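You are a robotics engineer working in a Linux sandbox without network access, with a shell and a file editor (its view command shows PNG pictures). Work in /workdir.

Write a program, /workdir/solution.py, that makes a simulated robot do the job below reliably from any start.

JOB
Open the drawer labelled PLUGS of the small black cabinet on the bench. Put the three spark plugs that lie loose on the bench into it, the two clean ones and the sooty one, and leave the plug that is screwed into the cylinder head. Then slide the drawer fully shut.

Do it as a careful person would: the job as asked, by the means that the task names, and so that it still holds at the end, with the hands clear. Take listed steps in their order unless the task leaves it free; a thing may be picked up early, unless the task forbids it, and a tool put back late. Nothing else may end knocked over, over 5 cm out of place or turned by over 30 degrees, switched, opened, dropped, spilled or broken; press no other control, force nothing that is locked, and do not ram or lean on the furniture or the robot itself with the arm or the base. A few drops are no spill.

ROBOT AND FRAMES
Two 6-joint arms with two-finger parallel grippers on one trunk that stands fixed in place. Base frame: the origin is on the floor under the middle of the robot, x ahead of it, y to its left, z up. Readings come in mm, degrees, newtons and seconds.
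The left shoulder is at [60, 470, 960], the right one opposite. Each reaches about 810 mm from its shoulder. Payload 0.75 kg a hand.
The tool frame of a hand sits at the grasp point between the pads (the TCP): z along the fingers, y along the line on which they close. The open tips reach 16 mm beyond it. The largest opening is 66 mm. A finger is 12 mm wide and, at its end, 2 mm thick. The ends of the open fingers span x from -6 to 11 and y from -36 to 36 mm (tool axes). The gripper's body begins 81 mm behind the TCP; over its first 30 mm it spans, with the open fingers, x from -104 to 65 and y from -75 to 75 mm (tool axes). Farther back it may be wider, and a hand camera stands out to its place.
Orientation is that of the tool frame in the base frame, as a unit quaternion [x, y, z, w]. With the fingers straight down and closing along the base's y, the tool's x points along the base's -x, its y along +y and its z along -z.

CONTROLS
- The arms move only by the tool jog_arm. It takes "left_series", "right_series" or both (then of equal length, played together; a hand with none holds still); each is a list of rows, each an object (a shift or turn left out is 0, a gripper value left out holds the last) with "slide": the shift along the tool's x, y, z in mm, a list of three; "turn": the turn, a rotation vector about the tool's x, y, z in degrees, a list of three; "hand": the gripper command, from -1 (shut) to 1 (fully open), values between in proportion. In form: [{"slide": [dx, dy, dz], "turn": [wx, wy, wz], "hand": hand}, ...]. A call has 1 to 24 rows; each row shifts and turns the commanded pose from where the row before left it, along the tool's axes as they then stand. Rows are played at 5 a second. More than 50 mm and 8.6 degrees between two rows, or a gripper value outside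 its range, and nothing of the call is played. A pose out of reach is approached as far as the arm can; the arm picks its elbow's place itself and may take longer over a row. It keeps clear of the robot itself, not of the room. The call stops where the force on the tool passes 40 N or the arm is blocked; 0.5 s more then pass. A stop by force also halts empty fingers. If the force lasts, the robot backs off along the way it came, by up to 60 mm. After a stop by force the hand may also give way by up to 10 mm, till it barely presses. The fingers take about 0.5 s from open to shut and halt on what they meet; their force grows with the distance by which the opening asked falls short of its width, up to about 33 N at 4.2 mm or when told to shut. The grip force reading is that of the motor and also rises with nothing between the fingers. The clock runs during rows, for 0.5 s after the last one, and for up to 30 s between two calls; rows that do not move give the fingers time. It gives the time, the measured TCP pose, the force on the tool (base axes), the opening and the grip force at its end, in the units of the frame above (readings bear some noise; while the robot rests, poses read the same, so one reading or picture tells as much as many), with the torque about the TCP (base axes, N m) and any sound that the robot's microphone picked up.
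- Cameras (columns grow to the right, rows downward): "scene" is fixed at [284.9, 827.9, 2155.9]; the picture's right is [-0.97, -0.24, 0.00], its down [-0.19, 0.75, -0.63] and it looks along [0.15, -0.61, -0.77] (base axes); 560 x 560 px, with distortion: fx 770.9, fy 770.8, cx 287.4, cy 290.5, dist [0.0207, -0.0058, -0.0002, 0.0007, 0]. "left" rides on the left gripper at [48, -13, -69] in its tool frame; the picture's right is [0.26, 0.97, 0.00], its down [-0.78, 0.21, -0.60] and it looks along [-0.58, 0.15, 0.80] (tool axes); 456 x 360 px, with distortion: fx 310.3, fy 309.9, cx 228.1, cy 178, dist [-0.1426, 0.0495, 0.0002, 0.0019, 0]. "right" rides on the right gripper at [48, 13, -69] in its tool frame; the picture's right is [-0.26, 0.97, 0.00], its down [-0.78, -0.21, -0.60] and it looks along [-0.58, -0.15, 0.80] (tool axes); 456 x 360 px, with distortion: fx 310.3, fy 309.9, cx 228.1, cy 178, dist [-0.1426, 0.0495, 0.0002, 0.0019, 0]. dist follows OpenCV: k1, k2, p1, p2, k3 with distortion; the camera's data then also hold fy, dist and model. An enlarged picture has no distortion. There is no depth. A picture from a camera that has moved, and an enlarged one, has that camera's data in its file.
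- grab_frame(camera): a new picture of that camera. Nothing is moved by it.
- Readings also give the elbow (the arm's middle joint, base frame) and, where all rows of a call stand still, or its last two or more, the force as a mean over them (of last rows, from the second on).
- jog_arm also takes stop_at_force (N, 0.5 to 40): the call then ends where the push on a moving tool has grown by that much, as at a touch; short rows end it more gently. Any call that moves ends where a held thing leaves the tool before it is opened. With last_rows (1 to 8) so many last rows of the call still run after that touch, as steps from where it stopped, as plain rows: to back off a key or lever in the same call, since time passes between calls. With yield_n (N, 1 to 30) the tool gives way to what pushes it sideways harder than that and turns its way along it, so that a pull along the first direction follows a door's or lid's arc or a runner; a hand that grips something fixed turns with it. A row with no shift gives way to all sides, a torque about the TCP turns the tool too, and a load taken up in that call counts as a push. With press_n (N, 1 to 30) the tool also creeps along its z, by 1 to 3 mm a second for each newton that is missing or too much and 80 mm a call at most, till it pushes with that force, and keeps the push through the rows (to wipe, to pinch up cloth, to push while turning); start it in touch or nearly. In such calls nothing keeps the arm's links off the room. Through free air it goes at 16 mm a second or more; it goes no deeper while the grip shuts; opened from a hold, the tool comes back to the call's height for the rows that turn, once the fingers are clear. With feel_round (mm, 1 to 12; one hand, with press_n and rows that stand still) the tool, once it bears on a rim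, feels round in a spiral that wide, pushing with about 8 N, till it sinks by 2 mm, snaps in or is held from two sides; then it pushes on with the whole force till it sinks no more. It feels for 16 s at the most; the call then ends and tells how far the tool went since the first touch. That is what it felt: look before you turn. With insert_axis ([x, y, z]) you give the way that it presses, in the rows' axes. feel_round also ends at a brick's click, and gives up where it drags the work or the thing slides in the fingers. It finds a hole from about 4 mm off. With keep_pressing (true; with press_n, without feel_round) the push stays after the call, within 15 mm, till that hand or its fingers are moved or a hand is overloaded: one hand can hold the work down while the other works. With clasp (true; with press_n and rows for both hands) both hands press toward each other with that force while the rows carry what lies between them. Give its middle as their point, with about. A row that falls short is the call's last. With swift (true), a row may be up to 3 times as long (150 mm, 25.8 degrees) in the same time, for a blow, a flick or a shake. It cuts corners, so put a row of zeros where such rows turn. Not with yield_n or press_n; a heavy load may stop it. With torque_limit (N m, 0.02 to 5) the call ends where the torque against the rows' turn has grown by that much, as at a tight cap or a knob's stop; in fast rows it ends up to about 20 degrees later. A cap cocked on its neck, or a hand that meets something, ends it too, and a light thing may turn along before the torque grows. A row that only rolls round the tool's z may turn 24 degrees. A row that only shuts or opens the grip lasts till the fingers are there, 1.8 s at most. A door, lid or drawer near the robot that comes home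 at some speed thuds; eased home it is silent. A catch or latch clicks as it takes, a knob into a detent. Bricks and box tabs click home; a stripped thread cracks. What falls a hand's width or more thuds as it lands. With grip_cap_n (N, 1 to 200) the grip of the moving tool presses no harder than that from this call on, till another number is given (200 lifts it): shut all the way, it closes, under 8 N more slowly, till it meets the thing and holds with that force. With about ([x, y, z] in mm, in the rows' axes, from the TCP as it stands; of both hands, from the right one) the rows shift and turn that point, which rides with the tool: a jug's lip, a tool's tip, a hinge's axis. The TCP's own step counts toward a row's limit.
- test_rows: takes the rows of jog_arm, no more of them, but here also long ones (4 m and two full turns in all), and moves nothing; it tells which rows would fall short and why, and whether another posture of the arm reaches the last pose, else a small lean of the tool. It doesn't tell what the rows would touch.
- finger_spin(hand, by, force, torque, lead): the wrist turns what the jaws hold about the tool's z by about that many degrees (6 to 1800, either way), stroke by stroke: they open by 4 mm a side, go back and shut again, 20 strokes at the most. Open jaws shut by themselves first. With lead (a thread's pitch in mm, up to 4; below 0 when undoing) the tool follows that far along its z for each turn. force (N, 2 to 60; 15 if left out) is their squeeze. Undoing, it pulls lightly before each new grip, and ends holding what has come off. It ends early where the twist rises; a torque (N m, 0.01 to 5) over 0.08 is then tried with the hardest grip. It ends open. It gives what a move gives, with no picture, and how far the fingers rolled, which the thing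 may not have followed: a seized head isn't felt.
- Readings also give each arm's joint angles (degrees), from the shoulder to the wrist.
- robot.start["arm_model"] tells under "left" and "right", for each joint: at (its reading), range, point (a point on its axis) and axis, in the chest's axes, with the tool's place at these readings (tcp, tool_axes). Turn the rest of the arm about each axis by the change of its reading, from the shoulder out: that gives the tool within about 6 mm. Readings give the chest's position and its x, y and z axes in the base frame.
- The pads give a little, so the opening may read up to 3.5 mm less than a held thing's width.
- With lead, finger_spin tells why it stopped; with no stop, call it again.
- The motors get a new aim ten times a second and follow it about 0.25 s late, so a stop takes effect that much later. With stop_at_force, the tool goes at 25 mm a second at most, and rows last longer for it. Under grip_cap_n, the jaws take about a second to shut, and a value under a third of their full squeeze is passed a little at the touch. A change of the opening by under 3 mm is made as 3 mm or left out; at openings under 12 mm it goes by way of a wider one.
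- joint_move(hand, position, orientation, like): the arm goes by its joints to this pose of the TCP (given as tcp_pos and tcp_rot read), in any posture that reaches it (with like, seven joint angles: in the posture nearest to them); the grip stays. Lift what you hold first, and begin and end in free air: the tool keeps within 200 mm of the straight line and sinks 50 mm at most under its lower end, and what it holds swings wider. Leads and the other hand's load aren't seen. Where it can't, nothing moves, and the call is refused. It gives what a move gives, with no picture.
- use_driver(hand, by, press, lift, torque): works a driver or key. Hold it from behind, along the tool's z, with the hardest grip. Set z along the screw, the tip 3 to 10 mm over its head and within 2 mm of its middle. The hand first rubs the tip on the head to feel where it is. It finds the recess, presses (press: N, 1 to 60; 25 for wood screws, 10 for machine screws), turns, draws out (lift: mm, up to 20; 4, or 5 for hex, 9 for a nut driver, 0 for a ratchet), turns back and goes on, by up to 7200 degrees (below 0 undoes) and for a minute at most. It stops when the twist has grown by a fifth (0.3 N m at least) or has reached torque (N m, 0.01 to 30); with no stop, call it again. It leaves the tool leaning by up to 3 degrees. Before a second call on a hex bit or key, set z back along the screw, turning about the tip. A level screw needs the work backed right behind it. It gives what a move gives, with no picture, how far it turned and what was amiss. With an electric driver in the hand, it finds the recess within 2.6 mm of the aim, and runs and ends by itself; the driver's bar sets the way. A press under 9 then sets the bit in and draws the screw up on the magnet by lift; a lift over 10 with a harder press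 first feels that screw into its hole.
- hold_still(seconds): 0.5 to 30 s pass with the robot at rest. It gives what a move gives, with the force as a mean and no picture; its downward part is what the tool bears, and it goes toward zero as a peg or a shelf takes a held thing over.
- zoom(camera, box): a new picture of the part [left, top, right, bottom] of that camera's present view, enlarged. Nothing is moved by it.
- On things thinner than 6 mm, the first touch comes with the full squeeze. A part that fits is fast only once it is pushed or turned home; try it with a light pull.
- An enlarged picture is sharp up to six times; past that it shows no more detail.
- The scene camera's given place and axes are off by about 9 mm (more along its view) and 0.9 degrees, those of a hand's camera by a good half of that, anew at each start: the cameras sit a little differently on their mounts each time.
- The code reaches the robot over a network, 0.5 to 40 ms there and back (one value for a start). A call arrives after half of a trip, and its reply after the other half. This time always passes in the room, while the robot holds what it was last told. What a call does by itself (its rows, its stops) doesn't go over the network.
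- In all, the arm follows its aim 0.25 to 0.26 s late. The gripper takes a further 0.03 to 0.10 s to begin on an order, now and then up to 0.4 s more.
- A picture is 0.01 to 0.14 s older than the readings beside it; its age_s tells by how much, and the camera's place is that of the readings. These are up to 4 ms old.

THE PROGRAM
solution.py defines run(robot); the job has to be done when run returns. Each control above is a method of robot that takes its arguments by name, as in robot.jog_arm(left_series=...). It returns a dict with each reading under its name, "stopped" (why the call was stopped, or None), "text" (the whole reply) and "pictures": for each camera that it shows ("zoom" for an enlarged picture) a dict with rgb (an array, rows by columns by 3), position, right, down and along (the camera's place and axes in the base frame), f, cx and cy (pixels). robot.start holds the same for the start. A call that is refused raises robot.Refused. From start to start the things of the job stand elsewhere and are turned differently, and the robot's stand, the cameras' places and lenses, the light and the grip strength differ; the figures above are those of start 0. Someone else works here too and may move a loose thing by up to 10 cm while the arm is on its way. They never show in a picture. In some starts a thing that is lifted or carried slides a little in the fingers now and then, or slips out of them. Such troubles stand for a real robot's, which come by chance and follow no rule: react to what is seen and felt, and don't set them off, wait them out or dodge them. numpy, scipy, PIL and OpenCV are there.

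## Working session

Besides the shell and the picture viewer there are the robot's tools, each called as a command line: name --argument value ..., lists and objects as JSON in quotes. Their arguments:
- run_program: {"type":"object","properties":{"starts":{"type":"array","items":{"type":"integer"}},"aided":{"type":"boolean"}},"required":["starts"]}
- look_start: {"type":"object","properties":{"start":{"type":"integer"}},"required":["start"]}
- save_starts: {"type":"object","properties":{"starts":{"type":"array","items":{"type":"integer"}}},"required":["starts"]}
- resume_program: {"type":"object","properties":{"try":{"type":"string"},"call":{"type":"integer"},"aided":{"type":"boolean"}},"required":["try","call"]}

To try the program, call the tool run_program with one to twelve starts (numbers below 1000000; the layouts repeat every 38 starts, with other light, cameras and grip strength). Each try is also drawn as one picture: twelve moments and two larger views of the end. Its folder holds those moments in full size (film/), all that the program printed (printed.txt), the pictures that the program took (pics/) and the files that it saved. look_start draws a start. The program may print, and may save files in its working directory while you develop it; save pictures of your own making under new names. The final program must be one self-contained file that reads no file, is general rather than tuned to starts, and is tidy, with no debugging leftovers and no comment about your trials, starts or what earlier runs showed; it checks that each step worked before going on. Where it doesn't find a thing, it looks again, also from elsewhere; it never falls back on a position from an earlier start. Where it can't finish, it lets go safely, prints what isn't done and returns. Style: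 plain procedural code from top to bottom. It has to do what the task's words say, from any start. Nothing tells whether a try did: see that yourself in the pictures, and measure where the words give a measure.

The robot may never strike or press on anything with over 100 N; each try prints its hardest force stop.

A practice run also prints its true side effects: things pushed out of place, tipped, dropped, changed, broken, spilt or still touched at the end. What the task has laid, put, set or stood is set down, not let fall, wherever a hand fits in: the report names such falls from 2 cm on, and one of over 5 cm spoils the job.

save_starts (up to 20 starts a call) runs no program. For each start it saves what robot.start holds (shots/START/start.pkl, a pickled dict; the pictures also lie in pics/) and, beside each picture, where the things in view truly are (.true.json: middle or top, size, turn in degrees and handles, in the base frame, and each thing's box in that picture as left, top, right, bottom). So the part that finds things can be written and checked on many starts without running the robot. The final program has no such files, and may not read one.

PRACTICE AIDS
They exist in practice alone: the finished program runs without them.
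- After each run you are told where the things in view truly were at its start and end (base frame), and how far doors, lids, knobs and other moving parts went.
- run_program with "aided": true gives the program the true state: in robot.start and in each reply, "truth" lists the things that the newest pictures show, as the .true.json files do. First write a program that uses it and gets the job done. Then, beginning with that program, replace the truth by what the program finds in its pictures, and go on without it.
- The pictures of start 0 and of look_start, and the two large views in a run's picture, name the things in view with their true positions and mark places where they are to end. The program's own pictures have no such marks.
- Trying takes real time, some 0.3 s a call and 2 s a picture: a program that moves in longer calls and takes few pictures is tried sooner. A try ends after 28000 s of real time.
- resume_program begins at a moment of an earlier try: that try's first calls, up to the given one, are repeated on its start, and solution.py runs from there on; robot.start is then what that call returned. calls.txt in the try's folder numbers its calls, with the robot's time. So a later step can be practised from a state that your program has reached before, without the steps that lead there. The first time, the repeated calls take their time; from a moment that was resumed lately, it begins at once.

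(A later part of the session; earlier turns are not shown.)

```bash
cd /workdir/dev; wc main.py; sed -n 1,330p main.py
```

```text
 1412  8672 67562 main.py
"""Put the loose spark plugs into the cabinet's PLUGS drawer, then shut the drawer.

The cabinet's nine labels serve as a measuring target: they give its place, the height of the
bench and the errors of both arms and hand cameras. Plugs are found with the hand cameras. A plug
that the arm at the drawer cannot take is first passed on by way of a free place on the bench.
Lengths are in mm and angles in radians; poses are in the base frame unless said otherwise.
"""
from copy import copy
from itertools import product
from types import SimpleNamespace

import cv2
import numpy as np
from scipy.ndimage import map_coordinates
from scipy.optimize import least_squares
from scipy.spatial.transform import Rotation

DRAWER_NAME = 'PLUGS'
PLUG_COUNT = 3
HANDS = ('left', 'right')
UP = np.array([0., 0., 1.])

# The arms. Joints are counted from the shoulder, with the right arm's signs for both.
UPPER_ARM = np.array([59.55, 0., 300.])
FOREARM = 300.
WRIST_TO_TCP = 199.8
# From shoulder to wrist. Toward full stretch the joints' friction reads as a great force.
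EASY_STRETCH = 565.
MAX_STRETCH = 594.
JOINT_LOW = np.radians([-168, -95, 10, -168, 15, -168])
JOINT_HIGH = np.radians([168, 65, 170, 168, 120, 168])
LINK_TO_TOOL = np.array([[0., 0., 1.], [0., 1., 0.], [-1., 0., 0.]])
# Spread of an arm's unknown errors: joint zeros, shoulder place, camera place, camera turn.
ERROR_SPREAD = np.r_[np.radians([.7, .4, .4, 3, 1, 3]), [2.] * 3, [4.] * 3, np.radians([.5] * 3)]

# A hand, in tool axes, covered by balls (x, y, z, radius); a finger's y counts from its pad.
FINGER_BALLS = [(-.5, 1, 14.5, 2), (6, 1, 14.5, 2), (-2, 2, 8, 3.5), (7, 2, 8, 3.5), (-4, 4, 0, 5), (8, 4, 0, 5),
                (-6, 7, -10, 7), (9, 7, -10, 7), (-9, 10, -21, 10), (10, 10, -21, 10), (-13, 14, -34, 13),
                (12, 14, -34, 13), (-17, 17, -49, 15), (13, 17, -49, 15), (0, 18, -64, 18)]
BODY_BALLS = [(0, y, -84, 22) for y in (-64, -38, -13, 13, 38, 64)] + [
    (-10, 0, -112, 32), (-50, 0, -120, 18), (-82, -8, -113, 30), (-82, 8, -113, 30), (-5, 0, -152, 40)]
CAMERA_BALLS = [(3, 0, -12, 16), (-18, 0, -16, 10)]
FINGER_COUNT = 2 * len(FINGER_BALLS)
FINGERTIP = np.array([2.5, 0, 16])
PINCH = np.array([2.5, 0, 8.5])
HALF_VIEW = np.array([.70, .55])
OPENING = 66.
PICK_WIDTH = 34.
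RELEASE_WIDTH = 24.
EMPTY_WIDTH = 1.5
SPARE_ROOM = 22.

# The cabinet. Its frame sits on the top left label: x into the cabinet, y to the left, z up.
LABEL_SIZE = np.array([60.4, 15.5])
PITCH = np.array([106., 64.])
GRID = list(product(range(3), range(3)))
BENCH_Z = -172.3
CABINET_BOX = ([0, -271, BENCH_Z], [174, 59, 28])
# The free part of the bench, from its front edge on, and the other things behind it.
BENCH_AREA = np.array([[-148., -540.], [145., 540.]])
CLUTTER_BOX = ([140, -2000, BENCH_Z], [2000, 2000, BENCH_Z + 230])
# A drawer's parts, from the middle of its label: tab, front, sides and floor.
TAB_BOX = ([-22.5, -11.5, -28.5], [0, 11.5, -22.5])
DRAWER_BOXES = [([0, -51, -35.5], [3.5, 51, 20]), ([0, -49, -33], [145, -46.5, 13]),
                ([0, 46.5, -33], [145, 49, 13]), ([0, -49, -33], [145, 49, -30.3])]
DRAWER_FLOOR = -30.3
DRAWER_TRAVEL = 116.

# A plug, along its axis from the hexagon toward the terminal, covered by balls (place, radius).
PLUG_BALLS = np.array([(-27, 3), (-19, 7.5), (-11, 7.5), (-3, 10), (3, 10), (14, 7), (25, 7), (36, 6.5), (49, 2.5)])
PLUG_HEIGHT = 9.5
CERAMIC_WIDTH = (8.5, 13.5)
# Pairs of points (along, across) just inside and just outside its outline.
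OUTLINE = np.array([(s, r - 1.8, s, r + 1.8) for s, r in [
    (-23, 7.2), (-19, 7.2), (-15, 7.2), (-12, 7.2), (-6, 10), (-2, 10), (2, 10), (6, 10), (13, 6.5), (17, 6.5),
    (21, 6.5), (25, 6.2), (29, 5.8), (33, 5.8), (37, 5.5), (46, 2.4), (49, 2.4)]]
    + [(-24.5, 4, -29, 5), (-6.5, 8.8, -11, 9.3), (6.5, 8.5, 11, 9), (39, 3, 44, 5), (40, 2.5, 45, 4.5)])
# Grasps on the ceramic (place, lean, half turn of the hand), and ways to twist them (roll, skew).
GRASPS = np.array(list(product((24, 31), np.radians(np.arange(-45, 46, 11.25)), (0, np.pi))))
SQUARE = np.radians([(0, 0), (8, 0), (-8, 0), (15, 0), (-15, 0)])
TWISTED = np.radians(list(product((0, 8, -8, 15, -15), (0, 15, -15, 30, -30, 42, -42))))
STAND_OFF = 60.
PUT_RISE = 65.
RELAY_COST = 12.


class Trouble(Exception):
    """A step did not work."""


# ---------------------------------------------------------------- geometry

def unit(v):
    v = np.asarray(v, float)
    return v / np.linalg.norm(v, axis=-1, keepdims=True)


def turn(axis, angle):
    """Rotation matrices about one of the axes 0, 1, 2."""
    angle = np.asarray(angle, float)
    i, j = (axis + 1) % 3, (axis + 2) % 3
    m = np.zeros(angle.shape + (3, 3))
    m[..., axis, axis] = 1
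    m[..., i, i] = m[..., j, j] = np.cos(angle)
    m[..., j, i] = np.sin(angle)
    m[..., i, j] = -np.sin(angle)
    return m


def heading(yaw):
    return turn(2, yaw)[..., 0]


def lattice(*axes):
    return np.array(list(product(*axes)), float)


def spin(vector):
    return Rotation.from_rotvec(vector).as_matrix()


def flip(m):
    return np.swapaxes(m, -1, -2)


def apply(m, v):
    return (m @ np.asarray(v, float)[..., None])[..., 0]


def forward(shoulder, q):
    """TCP, tool axes and elbow for joint angles q."""
    upper = turn(2, q[..., 0]) @ turn(1, q[..., 1])
    fore = upper @ turn(1, q[..., 2] - np.pi / 2)
    axes = fore @ turn(0, q[..., 3]) @ turn(1, q[..., 4]) @ turn(0, q[..., 5]) @ LINK_TO_TOOL
    elbow = shoulder + upper @ UPPER_ARM
    return elbow + fore[..., 0] * FOREARM + axes[..., 2] * WRIST_TO_TCP, axes, elbow


def inverse(shoulder, tcp, axes):
    """Joint angles with the elbow up, and whether they are within easy reach."""
    wrist = tcp - axes[..., 2] * WRIST_TO_TCP - shoulder
    far, upper = np.linalg.norm(wrist, axis=-1), np.linalg.norm(UPPER_ARM)
    rise = np.arcsin(wrist[..., 2] / far)
    at_shoulder = np.arccos(np.clip((upper**2 + far**2 - FOREARM**2) / (2 * upper * far), -1, 1))
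    at_wrist = np.arccos(np.clip((FOREARM**2 + far**2 - upper**2) / (2 * FOREARM * far), -1, 1))
    waist = np.arctan2(wrist[..., 1], wrist[..., 0])
    lift = np.arctan2(UPPER_ARM[2], UPPER_ARM[0]) - rise - at_shoulder
    droop = at_wrist - rise
    m = flip(turn(2, waist) @ turn(1, droop)) @ axes @ LINK_TO_TOOL.T
    q = np.stack([waist, lift, droop - lift + np.pi / 2, np.arctan2(m[..., 1, 0], -m[..., 2, 0]),
                  np.arccos(np.clip(m[..., 0, 0], -1, 1)), np.arctan2(m[..., 0, 1], m[..., 0, 2])], -1)
    return q, (far < MAX_STRETCH) & (q > JOINT_LOW).all(-1) & (q < JOINT_HIGH).all(-1)


def stretch(arm, tcp, axes):
    return np.linalg.norm(tcp - axes[..., 2] * WRIST_TO_TCP - arm.shoulder, axis=-1)


def stretch_cost(arm, tcp, axes):
    return .15 * np.maximum(stretch(arm, tcp, axes) - EASY_STRETCH, 0)


def tool_pose(arm, q, error=None):
    """Where TCP, tool axes and elbow truly are when the joints read q."""
    error = arm.error if error is None else error
    return forward(arm.shoulder + error[6:9], q + error[:6])


def joints_for(arm, tcp, axes):
    """Joint readings that truly put the tool at this pose."""
    q, ok = inverse(arm.shoulder + arm.error[6:9], tcp, axes)
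    return q - arm.error[:6], ok


def camera_pose(arm, q, error=None):
    error = arm.error if error is None else error
    tcp, axes, _ = tool_pose(arm, q, error)
    return tcp + axes @ (arm.lens + error[9:12]), axes @ spin(error[12:15]) @ arm.lens_axes


def from_cabinet(cabinet, points):
    return np.asarray(points, float) @ turn(2, cabinet[3]).T + cabinet[:3]


def to_cabinet(cabinet, points):
    return (points - cabinet[:3]) @ turn(2, cabinet[3])


def label_place(cell, out=0.):
    return np.array([-out, -cell[0] * PITCH[0], -cell[1] * PITCH[1]])


def label_corners(cell, out=0.):
    signs = np.array([[0, 1, 1], [0, -1, 1], [0, -1, -1], [0, 1, -1]])
    return label_place(cell, out) + signs * np.r_[0, LABEL_SIZE / 2]


# ---------------------------------------------------------------- keeping clear

def hand_balls(arm, width):
    """Balls that cover a hand: centres in tool axes, and radii."""
    balls = [(x, side * (width / 2 + y), z, r) for side in (1, -1) for x, y, z, r in FINGER_BALLS]
    balls += BODY_BALLS + [(*(arm.lens + offset), r) for *offset, r in CAMERA_BALLS]
    balls = np.array(balls, float)
    return balls[:, :3], balls[:, 3]


def furniture(job, out):
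    """The cabinet with its drawer `out`, as low and high corners of boxes in the cabinet's frame."""
    tabs = [np.array(TAB_BOX) + label_place(cell, out if cell == job.cell else 0) for cell in GRID]
    drawer = [np.array(box) + label_place(job.cell, out) for box in DRAWER_BOXES] if out > 5 else []
    return np.array([CABINET_BOX] + tabs + drawer, float)


def boxes(job, out):
    """All that the arms keep away from."""
    return np.concatenate([furniture(job, out), [job.keep_out]])


def is_open(job):
    return job.out > DRAWER_TRAVEL - 10


def box_distance(points, corners):
    """Distance from points to the nearest of the boxes, below zero inside."""
    nearest = np.full(points.shape[:-1], np.inf, np.float32)
    points = points.astype(np.float32)
    for low, high in corners.astype(np.float32):
        x, y, z = (np.abs(points[..., i] - (low[i] + high[i]) / 2) - (high[i] - low[i]) / 2 for i in range(3))
        outside = np.sqrt(np.maximum(x, 0)**2 + np.maximum(y, 0)**2 + np.maximum(z, 0)**2)
        nearest = np.minimum(nearest, outside + np.minimum(np.maximum(np.maximum(x, y), z), 0))
    return nearest


def arm_balls(job, arm, q, width):
    """Balls that cover hand and forearm, in the cabinet's frame; the fingers come first."""
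    tcp, axes, elbow = tool_pose(arm, q)
    centres, radii = hand_balls(arm, width)
    wrist = tcp - axes[..., 2] * WRIST_TO_TCP
    forearm = wrist[..., None, :] + np.linspace(0, .6, 5)[:, None] * (elbow - wrist)[..., None, :]
    centres = np.concatenate([tcp[..., None, :] + centres @ flip(axes), forearm], -2)
    return to_cabinet(job.cabinet, centres), np.r_[radii, [42] * 5]


def clearance(job, arm, q, floor=BENCH_Z + 20):
    """The least room between the arm, with what it holds, and the things around or the level `floor`."""
    centres, radii = arm_balls(job, arm, q, arm.asked if arm.held is None else 22)
    if arm.held is not None:
        tcp, axes, _ = tool_pose(arm, q)
        centres = np.concatenate([centres, to_cabinet(job.cabinet, tcp[..., None, :] + arm.held @ flip(axes))], -2)
        radii = np.r_[radii, [11] * len(arm.held)]
    return (np.minimum(box_distance(centres, boxes(job, job.out)), centres[..., 2] - floor) - radii).min(-1)


def hazard(job, places):
    """How bad it is to carry a plug at these places: high up near the bench's edge, or over the cabinet."""
    x, y, z = np.moveaxis(to_cabinet(job.cabinet, places), -1, 0)
    over_cabinet = (x > -12) & (y > CABINET_BOX[0][1] - 12) & (y < CABINET_BOX[1][1] + 12)
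    over_drawer = (x > 10 - job.out) & (np.abs(y - label_place(job.cell)[1]) < 40) & (z > 0)
    near_edge = np.maximum(40 + .35 * (z - BENCH_Z) - (x - BENCH_AREA[0, 0]), 0) / 15
    return np.where(over_cabinet, 3, np.where(over_drawer, 0, near_edge))


def leg_cost(job, arm, a, b, ends):
    """The cost of going straight from joint readings a to b; endless without room to spare.

    Near the `ends` of the whole way, given as places with the room there, less room is enough."""
    q = np.linspace(*np.broadcast_arrays(a, b), 24, axis=-2)
    tcp, axes, _ = tool_pose(arm, q)
    need = np.minimum(np.min([room + .15 * np.linalg.norm(tcp - end, axis=-1) for end, room in ends], 0), SPARE_ROOM)
    weights = 1 + stretch_cost(arm, tcp, axes) / 5
    if arm.held is not None:
        weights = weights + hazard(job, tcp + axes @ arm.held.mean(0))
    length = (np.linalg.norm(np.diff(tcp, axis=-2), axis=-1) * weights[..., 1:]).sum(-1)
    return np.where((clearance(job, arm, q) >= need).all(-1), length + 60 * np.linalg.norm(b - a, axis=-1), np.inf)


def in_range(arm, q):
    return (q > JOINT_LOW).all(-1) & (q < JOINT_HIGH).all(-1) & (stretch(arm, *tool_pose(arm, q)[:2]) < MAX_STRETCH)


def route(job, arm, goal):
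    """Joint readings by which the arm gets to `goal` with room to spare; None if there is no way."""
    start = arm.q
    ends = [(tool_pose(arm, q)[0], min(clearance(job, arm, q), SPARE_ROOM) - 2) for q in (start, goal)]
    best, path = leg_cost(job, arm, start, goal, ends), np.linspace(start, goal, 4)[1:3]
    if best < np.inf and arm.held is None:
        return [goal]
    offsets = np.radians(lattice((-14, 0, 14), (0, -8, -16, -28, -42), (-14, 0, 14, 30), [0], (0, -18), [0]))
    vias = (np.linspace(start, goal, 3)[:, None] + offsets).reshape(-1, 6)
    vias = vias[in_range(arm, vias)]
    vias = vias[clearance(job, arm, vias) > SPARE_ROOM / 2]
    first, last = leg_cost(job, arm, start, vias, ends), leg_cost(job, arm, vias, goal, ends)
    places = tool_pose(arm, vias)[0]
    hope = first[:, None] + np.linalg.norm(places[:, None] - places, axis=-1) + last
    for pairs in np.array_split(np.argsort(hope, axis=None)[:1500], 5):
        if len(pairs):
            i, j = np.unravel_index(pairs, hope.shape)
            total = first[i] + leg_cost(job, arm, vias[i], vias[j], ends) + last[j]
            if total.min() < best:
                best, path = total.min(), vias[[i[total.argmin()], j[total.argmin()]]]
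        if best < np.inf:
            return [*(path if arm.held is None else safer_vias(job, arm, path, goal, ends)), goal]
    return None


def safer_vias(job, arm, vias, goal, ends):
    """Shift the two vias of a way about at random, and keep what lowers its cost."""
    for spread in np.repeat([.14, .09, .05], 3):
        trials = vias + spread * job.dice.normal(size=(90, 2, 6)) * (job.dice.random((90, 2, 6)) < .5)
        trials = np.concatenate([[vias], trials[in_range(arm, trials).all(1)]])
        a, b = trials[:, 0], trials[:, 1]
        vias = trials[sum(leg_cost(job, arm, *leg, ends) for leg in ((arm.q, a), (a, b), (b, goal))).argmin()]
    return vias


# ---------------------------------------------------------------- moving

def note(job, reply):
    """Take over the readings of a reply."""
    for arm in job.arms.values():
        axes = Rotation.from_quat(reply[arm.name + '_tcp_rot']).as_matrix()
        arm.q = inverse(arm.shoulder, np.array(reply[arm.name + '_tcp_pos'], float), axes)[0]
        arm.width = reply[arm.name + '_grip_width']


def lag(arm, q, way):
    """How far the soft joints rest from their command, by weight and by friction against `way`."""
    load = .012 * np.linalg.norm((forward(arm.shoulder, q)[0] - arm.shoulder)[:2])
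    return np.radians([0, .19 * load, 0, 0, 0, 0] - way * [.12, .14 * load, .3, .15, .15, .2])
```

```bash
cd /workdir/dev; sed -n 330,760p main.py
```

```text
    return np.radians([0, .19 * load, 0, 0, 0, 0] - way * [.12, .14 * load, .3, .15, .15, .2])


def play(job, arm, rows):
    """Play rows; returns why they were stopped, or None."""
    for first in range(0, len(rows), 24):
        reply = job.robot.jog_arm(**{arm.name + '_series': rows[first:first + 24]})
        note(job, reply)
        if reply['stopped']:
            arm.aim, arm.trim = arm.q.copy(), np.zeros(6)
            return reply['stopped']
    return None


def rows_to(arm, aim, step):
    """Rows that take the commanded joints straight to `aim`."""
    fewest = int(np.degrees(np.abs(aim - arm.aim)[:3].max()) / (.25 * step)) + 1
    for count in range(fewest, fewest + 400):
        tcp, axes, _ = forward(arm.shoulder, np.linspace(arm.aim, aim, count + 1))
        slides = apply(flip(axes[:-1]), np.diff(tcp, axis=0))
        turns = np.degrees(Rotation.from_matrix(flip(axes[:-1]) @ axes[1:]).as_rotvec())
        if np.linalg.norm(slides, axis=1).max() < step and np.linalg.norm(turns, axis=1).max() < 8:
            break
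    arm.aim = aim
    return [{'slide': s.tolist(), 'turn': t.tolist()} for s, t in zip(slides, turns)]


def rows_along(arm, path, step):
    """Rows that take the joints through the readings in `path`, with their lag allowed for."""
    rows, last = [], arm.q
    for goal in path:
        way = np.where(np.abs(goal - last) > np.radians(.1), np.sign(goal - last), arm.way)
        for q in (last + (goal - last) * min(1, .03 / (np.abs(goal - last).max() + 1e-9)), goal):
            aim = q - lag(arm, q, way) + arm.trim
            if np.abs(aim - arm.aim).max() > 1e-6:
                rows += rows_to(arm, aim, step)
        arm.way, last = way, goal
    return rows


def follow(job, arm, path, step=35., rest=1):
    """Move along `path` at up to `step` mm a row. After a force stop near full stretch, go on more slowly."""
    for _ in range(3):
        corners = np.array([arm.q, *path])
        stopped = play(job, arm, rows_along(arm, path, step) + [{'slide': [0, 0, 0]}] * rest)
        if not stopped:
            return
        if 'force' not in stopped or stretch(arm, *tool_pose(arm, arm.q)[:2]) < EASY_STRETCH:
            break
        leg = np.linalg.norm(np.linspace(corners[:-1], corners[1:], 30) - arm.q, axis=-1).min(0).argmin()
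        path, step = path[leg:], step / 2
    raise Trouble(f'the {arm.name} arm {stopped}')


def shortfall(arm, goal):
    return tool_pose(arm, goal)[0] - tool_pose(arm, arm.q)[0]


def settle(job, arm, goal, tolerance=2.):
    """In free air, work off what the joints fall short of `goal`."""
    for _ in range(6):
        arm.trim = arm.aim - arm.q + lag(arm, arm.q, arm.way)
        if np.linalg.norm(shortfall(arm, goal)) < tolerance:
            return
        follow(job, arm, [goal])


def set_fingers(job, arm, width):
    if width != arm.asked:
        arm.asked = width
        if play(job, arm, [{'hand': 2 * width / OPENING - 1}] * 3):
            play(job, arm, [{'hand': 2 * width / OPENING - 1}] * 3)


def line(arm, q, shift, leaning=False):
    """Joint readings along a straight shift of the TCP from q, and whether all are in reach.

    With `leaning`, the tool tips on the way as far as is needed to keep the arm from stretching further."""
    tcp, axes, _ = tool_pose(arm, q)
    tips = np.radians(np.arange(0, 19 if leaning else 1, 3))[:, None] * unit(np.cross(axes[:, 2], tcp - arm.shoulder))
    limit = max(stretch(arm, tcp, axes), EASY_STRETCH)
    tip = tips[np.maximum(stretch(arm, tcp + shift, spin(tips) @ axes), limit).argmin()]
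    parts = np.linspace(0, 1, int(np.linalg.norm(shift) / 12) + 2)[1:, None]
    path, ok = joints_for(arm, tcp + parts * shift, spin(parts * tip) @ axes)
    return path, ok.all()


# ---------------------------------------------------------------- pictures

def picture_axes(picture):
    axes = np.column_stack([picture['right'], picture['down'], picture['along']])
    return Rotation.from_matrix(axes).as_matrix()


def take_view(job, arm):
    """A picture of the hand's camera without distortion, with the camera's true pose."""
    picture = job.robot.grab_frame(camera=arm.name)['pictures'][arm.name]
    f, centre, rgb = picture['f'], np.array([picture['cx'], picture['cy']]), picture['rgb']
    if 'dist' in picture:
        given = np.array([[f, 0, centre[0]], [0, picture['fy'], centre[1]], [0, 0, 1]])
        plain = np.array([[f, 0, centre[0]], [0, f, centre[1]], [0, 0, 1]])
        maps = cv2.initUndistortRectifyMap(given, np.array(picture['dist'], float), None, plain,
                                           rgb.shape[1::-1], cv2.CV_32FC1)
        rgb = cv2.remap(rgb, *maps, cv2.INTER_CUBIC, borderMode=cv2.BORDER_REPLICATE)
    axes = picture_axes(picture) @ arm.lens_axes.T
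    q = inverse(arm.shoulder, np.array(picture['position']) - axes @ arm.lens, axes)[0]
    view = SimpleNamespace(arm=arm, q=q, rgb=rgb, f=f, centre=centre, width=arm.width)
    view.eye, view.axes = camera_pose(arm, q)
    return view


def project(view, points, pose=None):
    eye, axes = pose or (view.eye, view.axes)
    local = (points - eye) @ axes
    return local[..., :2] / np.maximum(local[..., 2:], 1e-3) * view.f + view.centre


def rays(view, pixels, axes=None):
    local = np.concatenate([(pixels - view.centre) / view.f, np.ones(pixels.shape[:-1] + (1,))], -1)
    return local @ (view.axes if axes is None else axes).T


def sample(image, pixels):
    return map_coordinates(image, [pixels[..., 1], pixels[..., 0]], order=1, mode='nearest')


# ---------------------------------------------------------------- the labels

def sharpen_quad(grey, quad):
    """Move a bright quadrilateral's sides onto its edges; None unless these are straight."""
    lines, across = [], np.arange(-2.5, 2.6, .25)
    for a, b in zip(quad, np.roll(quad, -1, 0)):
        normal = unit([b[1] - a[1], a[0] - b[0]])
        normal *= np.sign(normal @ (a - quad.mean(0)))
        base = a + np.linspace(.15, .85, 14)[:, None] * (b - a)
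        profile = sample(grey, base[:, None] + across[:, None] * normal)
        fall = profile[:, :-2] - profile[:, 2:]
        fall = np.maximum(fall - .4 * fall.max(1, keepdims=True), 0) + 1e-6
        edge = base + ((fall * across[1:-1]).sum(1) / fall.sum(1))[:, None] * normal
        dx, dy, x, y = cv2.fitLine(edge.astype(np.float32), cv2.DIST_HUBER, .3, .01, .01).ravel()
        lines.append(np.array([dy, -dx, dx * y - dy * x], float))
        if np.abs(edge @ lines[-1][:2] + lines[-1][2]).max() > 1:
            return None
    corners = np.cross(np.roll(lines, 1, 0), lines)
    if np.abs(corners[:, 2]).min() < .1:
        return None
    corners = corners[:, :2] / corners[:, 2:]
    return corners if cv2.isContourConvex(corners.astype(np.float32)) else None


def bright_quads(view):
    """Bright quadrilaterals, each clockwise from the corner that is top left in the room."""
    grey = view.rgb.astype(np.float32).mean(2)
    white = cv2.GaussianBlur(view.rgb.min(2), (0, 0), .6)
    limit = np.array(grey.shape[::-1]) - 4
    quads = []
    for level in range(48, 250, 12):
        for contour in cv2.findContours(np.uint8(white > level), cv2.RETR_LIST, cv2.CHAIN_APPROX_NONE)[0]:
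            area = -cv2.contourArea(contour, True)
            if not 120 < area < .2 * grey.size:
                continue
            hull = cv2.convexHull(contour)
            if area < .7 * cv2.contourArea(hull) or len(hull) < 4:
                continue
            quad = cv2.approxPolyN(hull, 4, ensure_convex=True).reshape(-1, 2).astype(np.float32)
            if (len(quad) != 4 or cv2.contourArea(hull) < .9 * cv2.contourArea(quad) or quad.min() < 3
                    or (quad > limit).any() or np.linalg.norm(quad - np.roll(quad, 1, 0), axis=1).min() < 5
                    or any(np.linalg.norm(quad.mean(0) - other.mean(0)) < 4 for other in quads)):
                continue
            for _ in range(2):
                quad = quad if quad is None else sharpen_quad(grey, quad.astype(float))
            if quad is None:
                continue
            if cv2.contourArea(quad.astype(np.float32), True) < 0:
                quad = quad[::-1]
            ahead = rays(view, quad)
            if ahead[:, 0].min() > .05:
                left = ahead[:, 1] / ahead[:, 0]
                first = np.argmax([np.roll(left, -k) @ [1, -1, -1, 1] for k in range(4)])
                quads.append(np.roll(quad, -first, 0))
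    return quads


def grow_grid(view, seed, quads):
    """Labels that form a grid with the seed, by cell, and the camera's pose in the seed's frame."""
    ahead = rays(view, seed)
    face = ahead[:, 1:] / ahead[:, :1]
    depth = 2 * LABEL_SIZE[0] / np.linalg.norm(face.T @ [1, -1, -1, 1])
    if not .6 < depth * (face[:, 1] @ [1, 1, -1, -1]) / 2 / LABEL_SIZE[1] < 1.6:
        return {}, None
    cells, guess = {(0, 0): seed}, np.r_[-depth, -depth * face.mean(0), 0, 0, 0]
    while True:
        points = np.vstack([label_corners(cell) for cell in cells])
        pixels = np.vstack(list(cells.values()))
        fit = least_squares(lambda v: np.r_[(project(view, points, (v[:3], spin(v[3:]) @ view.axes))
                                             - pixels).ravel(), 4 * v[3:]], guess)
        guess, eye, axes = fit.x, fit.x[:3], spin(fit.x[3:]) @ view.axes
        slack = (14, 5) if len(cells) < 3 else (5, 2.5)
        fitting = []
        for quad in quads:
            ahead = rays(view, quad, axes)
            corners = eye - ahead * eye[0] / ahead[:, :1]
            cell = tuple(int(v) for v in np.round(-corners[:, 1:].mean(0) / PITCH))
            miss = corners - label_corners(cell)
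            if (cell not in cells and np.ptp(list(cells) + [cell], axis=0).max() < 3
                    and np.abs(miss.mean(0)).max() < slack[0] and np.abs(miss - miss.mean(0)).max() < slack[1]):
                fitting.append((np.abs(miss).max(), cell, quad))
        if not fitting:
            return (cells, (eye, axes)) if np.sqrt(np.mean(fit.fun**2)) < .8 else ({}, None)
        _, cell, cells[cell] = min(fitting, key=lambda entry: entry[0])


def find_grid(view):
    """The largest grid of labels in a view, and the cabinet frame that its cell (0, 0) would give."""
    quads = bright_quads(view)
    cells, pose = {}, None
    for seed in quads:
        if not any(seed is quad for quad in cells.values()):
            cells, pose = max((cells, pose), grow_grid(view, seed, quads), key=lambda grid: len(grid[0]))
    if len(cells) < 3:
        return {}, None
    heading = view.axes @ pose[1].T
    yaw = np.arctan2(heading[1, 0] - heading[0, 1], heading[0, 0] + heading[1, 1])
    return cells, np.r_[view.eye - turn(2, yaw) @ pose[0], yaw]


def calibrate(job):
    """Fit the cabinet's pose and both arms' errors to all labels seen so far."""
    arms = list(job.arms.values())

    def misfit(v):
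        errors = {arm.name: v[4 + 15 * i:19 + 15 * i] * ERROR_SPREAD for i, arm in enumerate(arms)}
        parts = [v[4:]]
        for view, points, pixels in job.sights:
            pose = camera_pose(view.arm, view.q, errors[view.arm.name])
            miss = (project(view, from_cabinet(v[:4], points), pose) - pixels).ravel()
            parts.append(miss / (1 + miss**2)**.25 * 2 / np.sqrt(len(points)))
        return np.concatenate(parts)

    guess = np.concatenate([job.cabinet] + [arm.error / ERROR_SPREAD for arm in arms])
    best = least_squares(misfit, guess, x_scale=np.r_[5, 5, 5, .01, np.ones(30)]).x
    job.cabinet = best[:4]
    for i, arm in enumerate(arms):
        arm.error = best[4 + 15 * i:19 + 15 * i] * ERROR_SPREAD
    for view, _, _ in job.sights:
        view.eye, view.axes = camera_pose(view.arm, view.q)


def add_sight(job, view):
    """Keep the labels in this view for the calibration; returns whether there were enough."""
    cells, frame = find_grid(view)
    if not cells:
        return False
    offset = -to_cabinet(job.cabinet, frame[:3])[1:] / PITCH
    cells = {tuple(int(v) for v in np.round(cell + offset)): quad for cell, quad in cells.items()}
    if np.abs(offset - np.round(offset)).max() > .42 or any(cell not in GRID for cell in cells):
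        return False
    job.sights.append((view, np.vstack([label_corners(cell) for cell in cells]), np.vstack(list(cells.values()))))
    for cell, quad in cells.items():
        job.lettering.setdefault(cell, []).append(straighten_label(view, quad))
    return True


def straighten_label(view, quad):
    frame = np.float32([[0, 0], [160, 0], [160, 40], [0, 40]]) - .5
    warp = cv2.getPerspectiveTransform(quad.astype(np.float32), frame)
    return cv2.warpPerspective(view.rgb.astype(np.float32).mean(2), warp, (160, 40), flags=cv2.INTER_CUBIC)


def ink_pattern(ink):
    """Lettering cropped to its extent and scaled to a fixed size, for comparison."""
    rows, columns = (np.flatnonzero(total > .3 * total.mean()) for total in (ink.sum(1), ink.sum(0)))
    pattern = cv2.resize(ink[rows[0]:rows[-1] + 1, columns[0]:columns[-1] + 1], (100, 20), interpolation=cv2.INTER_AREA)
    pattern = cv2.GaussianBlur(pattern, (0, 0), 1.2).ravel()
    return unit(pattern - pattern.mean())


def likeness(labels, word):
    """How much the straightened pictures of one label look like the word, up to 1."""
    grey = np.mean(labels, 0)[2:-2, 3:-3]
    paper, black = np.percentile(grey, [85, 3])
    seen = np.clip((paper - grey) / (paper - black + 1e-6) - .3, 0, 1) + 1e-9
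    drawn = np.zeros((120, 120 * len(word)), np.uint8)
    cv2.putText(drawn, word, (20, 100), cv2.FONT_HERSHEY_SIMPLEX, 3.5, 255, 14)
    return ink_pattern(seen) @ ink_pattern(np.float32(drawn))


# ---------------------------------------------------------------- seeing plugs

def in_sight(job, eyes, targets):
    """Whether the cabinet leaves the way free between camera places and targets."""
    eyes, targets = to_cabinet(job.cabinet, eyes), to_cabinet(job.cabinet, targets)
    free = True
    for low, high in furniture(job, job.out):
        a, b = ((corner - eyes) / (targets - eyes + 1e-9) for corner in (low, high))
        free = free & (np.maximum(np.minimum(a, b).max(-1), 0) > np.minimum(np.maximum(a, b).min(-1), .98))
    return free


def in_picture(arm, q, width, points):
    """Whether points lie in the hand camera's picture, clear of the fingers."""
    eye, axes = camera_pose(arm, q)
    local = (points - eye[..., None, :]) @ axes
    free = (np.abs(local[..., :2]) < local[..., 2:] * HALF_VIEW).all(-1)
    centres, radii = hand_balls(arm, width)
    fingers = (centres[:FINGER_COUNT] - arm.lens - arm.error[9:12]) @ arm.lens_axes
    cover = np.arcsin(np.minimum((radii[:FINGER_COUNT] + 2) / np.linalg.norm(fingers, axis=1), 1))
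    return free & (unit(local) @ unit(fingers).T < np.cos(cover)).all(-1)


def shows(job, arm, q, width, points):
    return in_picture(arm, q, width, points) & in_sight(job, camera_pose(arm, q)[0][..., None, :], points)


def log_colours(view):
    return np.log(cv2.GaussianBlur(view.rgb.astype(np.float32), (0, 0), .7) + 12)


def plug_ends(plug, extra=0.):
    return plug.place + np.array([[-24 - extra], [10], [44 + extra]]) * heading(plug.yaw)


def outline_fit(view, colours, poses, height):
    """How well lying plugs at these poses (x, y, yaw) explain the picture.

    Gives the outline's score in all, the contrast of the white ceramic, and that of its faintest part."""
    place = np.c_[poses[:, :2], np.full(len(poses), height)][:, None, None]
    along = heading(poses[:, 2])[:, None, None]
    across = unit(np.cross(along, place - view.eye))
    place = place + 4 * np.cross(along, across)
    inner, outer = OUTLINE[:, :2], OUTLINE[:, 2:]
    points = np.stack([inner, outer, outer + 4 * unit(outer - inner)])
    points = np.concatenate([points, points * [1, -1]], 1)
    pixels = project(view, place + points[..., :1] * along + points[..., 1:] * across).astype(np.float32)
    pixels = pixels.reshape(len(poses), -1, 2)
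    seen = cv2.remap(colours, pixels, None, cv2.INTER_LINEAR, borderMode=cv2.BORDER_REPLICATE)
    inside, outside, beyond = np.moveaxis(seen.reshape(len(poses), 3, -1, 3), 1, 0)
    white = np.tile((inner[:, 0] > 9) & (inner[:, 0] < 42), 2)
    ceramic = np.tanh((inside.min(-1) - outside.min(-1))[:, white] / .4)
    metal = np.tanh(np.abs(inside - outside).max(-1)[:, ~white] / .3)
    unrest = np.tanh(np.abs(beyond - outside).max(-1) / .4)
    return ceramic.mean(1) + metal.mean(1) - unrest.mean(1), ceramic.mean(1), np.sort(ceramic, 1)[:, :5].mean(1)


def white_bars(view, colours, low, high, height):
    """Poses (x, y, yaw) of the most ceramic-like streaks on the level plane within these bounds."""
    xs, ys = (np.arange(a - 30, b + 30, 2.) for a, b in zip(low, high))
    points = np.stack(np.broadcast_arrays(xs, ys[:, None], height), -1)
    plane = cv2.remap(colours.min(2), project(view, points).astype(np.float32), None, cv2.INTER_LINEAR,
                      borderMode=cv2.BORDER_REPLICATE)
    yaws, responses = np.arange(12) * np.pi / 12, []
    for yaw in yaws:
        s, u = np.moveaxis(2 * np.mgrid[-11:12, -11:12][::-1].transpose(1, 2, 0) @ turn(2, yaw)[:2, :2], -1, 0)
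        bars = [np.float32(np.exp(-(s / 14)**4 - ((u - offset) / 3)**2)) for offset in (0, -12, 12)]
        middle, *flanks = (cv2.filter2D(plane, -1, bar / bar.sum()) for bar in bars)
        responses.append(middle - np.maximum(*flanks))
    best = np.max(responses, 0)
    rows, columns = np.nonzero((best > .15) & (best == cv2.dilate(best, np.ones((7, 7)))))
    order = np.argsort(-best[rows, columns])
    return np.c_[xs[columns], ys[rows], yaws[np.argmax(responses, 0)[rows, columns]]][order]


def plugs_in_view(job, view, low, high, height, cut=0.):
    """The plugs in view at this height, within these bounds of the base frame; `cut` of their ends may be covered."""
    colours = log_colours(view)
    bars = white_bars(view, colours, low, high, height)
    bars = bars[shows(job, view.arm, view.q, view.width, np.c_[bars[:, :2], np.full(len(bars), height)])]
    found = []
    for (x, y, yaw), half_turn in product(bars[:25], (0, np.pi)):
        middle, yaw = np.array([x, y]), yaw + half_turn
        for reach in ((24, 3, .2), (4, 1.5, .07), (1.5, .6, .025)):
            steps = lattice(*(np.linspace(-r, r, n) for r, n in zip(reach, (13 if reach[0] > 9 else 5, 5, 5))))
            middles = middle + steps[:, :2] @ turn(2, yaw)[:2, :2].T
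            poses = np.c_[middles - 25 * heading(yaw + steps[:, 2])[:, :2], yaw + steps[:, 2]]
            score, _, faintest = outline_fit(view, colours, poses, height)
            i = score.argmax()
            middle, yaw = middles[i], poses[i, 2]
        plug = SimpleNamespace(place=np.r_[poses[i, :2], height], yaw=yaw, score=score[i])
        if (plug.score > 1.1 and faintest[i] > .6 and (plug.place[:2] > low).all() and (plug.place[:2] < high).all()
                and in_picture(view.arm, view.q, view.width, plug_ends(plug, -cut)).all()
                and in_sight(job, view.eye, plug_ends(plug, -14)).all()):
            found.append(plug)
    plugs = []
    for plug in sorted(found, key=lambda plug: -plug.score):
        if all(plug_gap(plug.place, plug.yaw, other) > 6 for other in plugs):
            plugs.append(plug)
    return plugs


def axis_distance(points, plug):
    """Distance from points to a plug's axis."""
    along = heading(plug.yaw)
    nearest = plug.place + np.clip((points - plug.place) @ along, -22, 42)[..., None] * along
    return np.linalg.norm(points - nearest, axis=-1)


def plug_gap(place, yaw, other):
    """Distance between the axes of plugs lying at these poses and another one."""
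    points = place[..., None, :] + np.linspace(-22, 42, 9)[:, None] * heading(yaw)[..., None, :]
    return axis_distance(points, other).min(-1)


# ---------------------------------------------------------------- getting about

def free_way(job, arm, goal):
    path = route(job, arm, goal)
    if path is None:
        raise Trouble(f'there is no free way for the {arm.name} arm')
    return path


def travel(job, arm, goal):
    """Bring an arm to the joint readings `goal`, after the other one has made room."""
    for other in job.arms.values():
        if other is not arm and not other.parked:
            park(job, other)
    path, arm.parked = free_way(job, arm, goal), False
    follow(job, arm, path, rest=2)


def park(job, arm):
    follow(job, arm, free_way(job, arm, arm.home))
    arm.parked = True


def descend(job, arm, q, way_out):
    """Come in to q from the end of its way out. Errors are worked off just before it; a hand that hangs is urged on."""
    follow(job, arm, way_out[-2::-1], step=12)
    settle(job, arm, way_out[0], 1.5)
    trim = arm.trim
    for _ in range(3):
```

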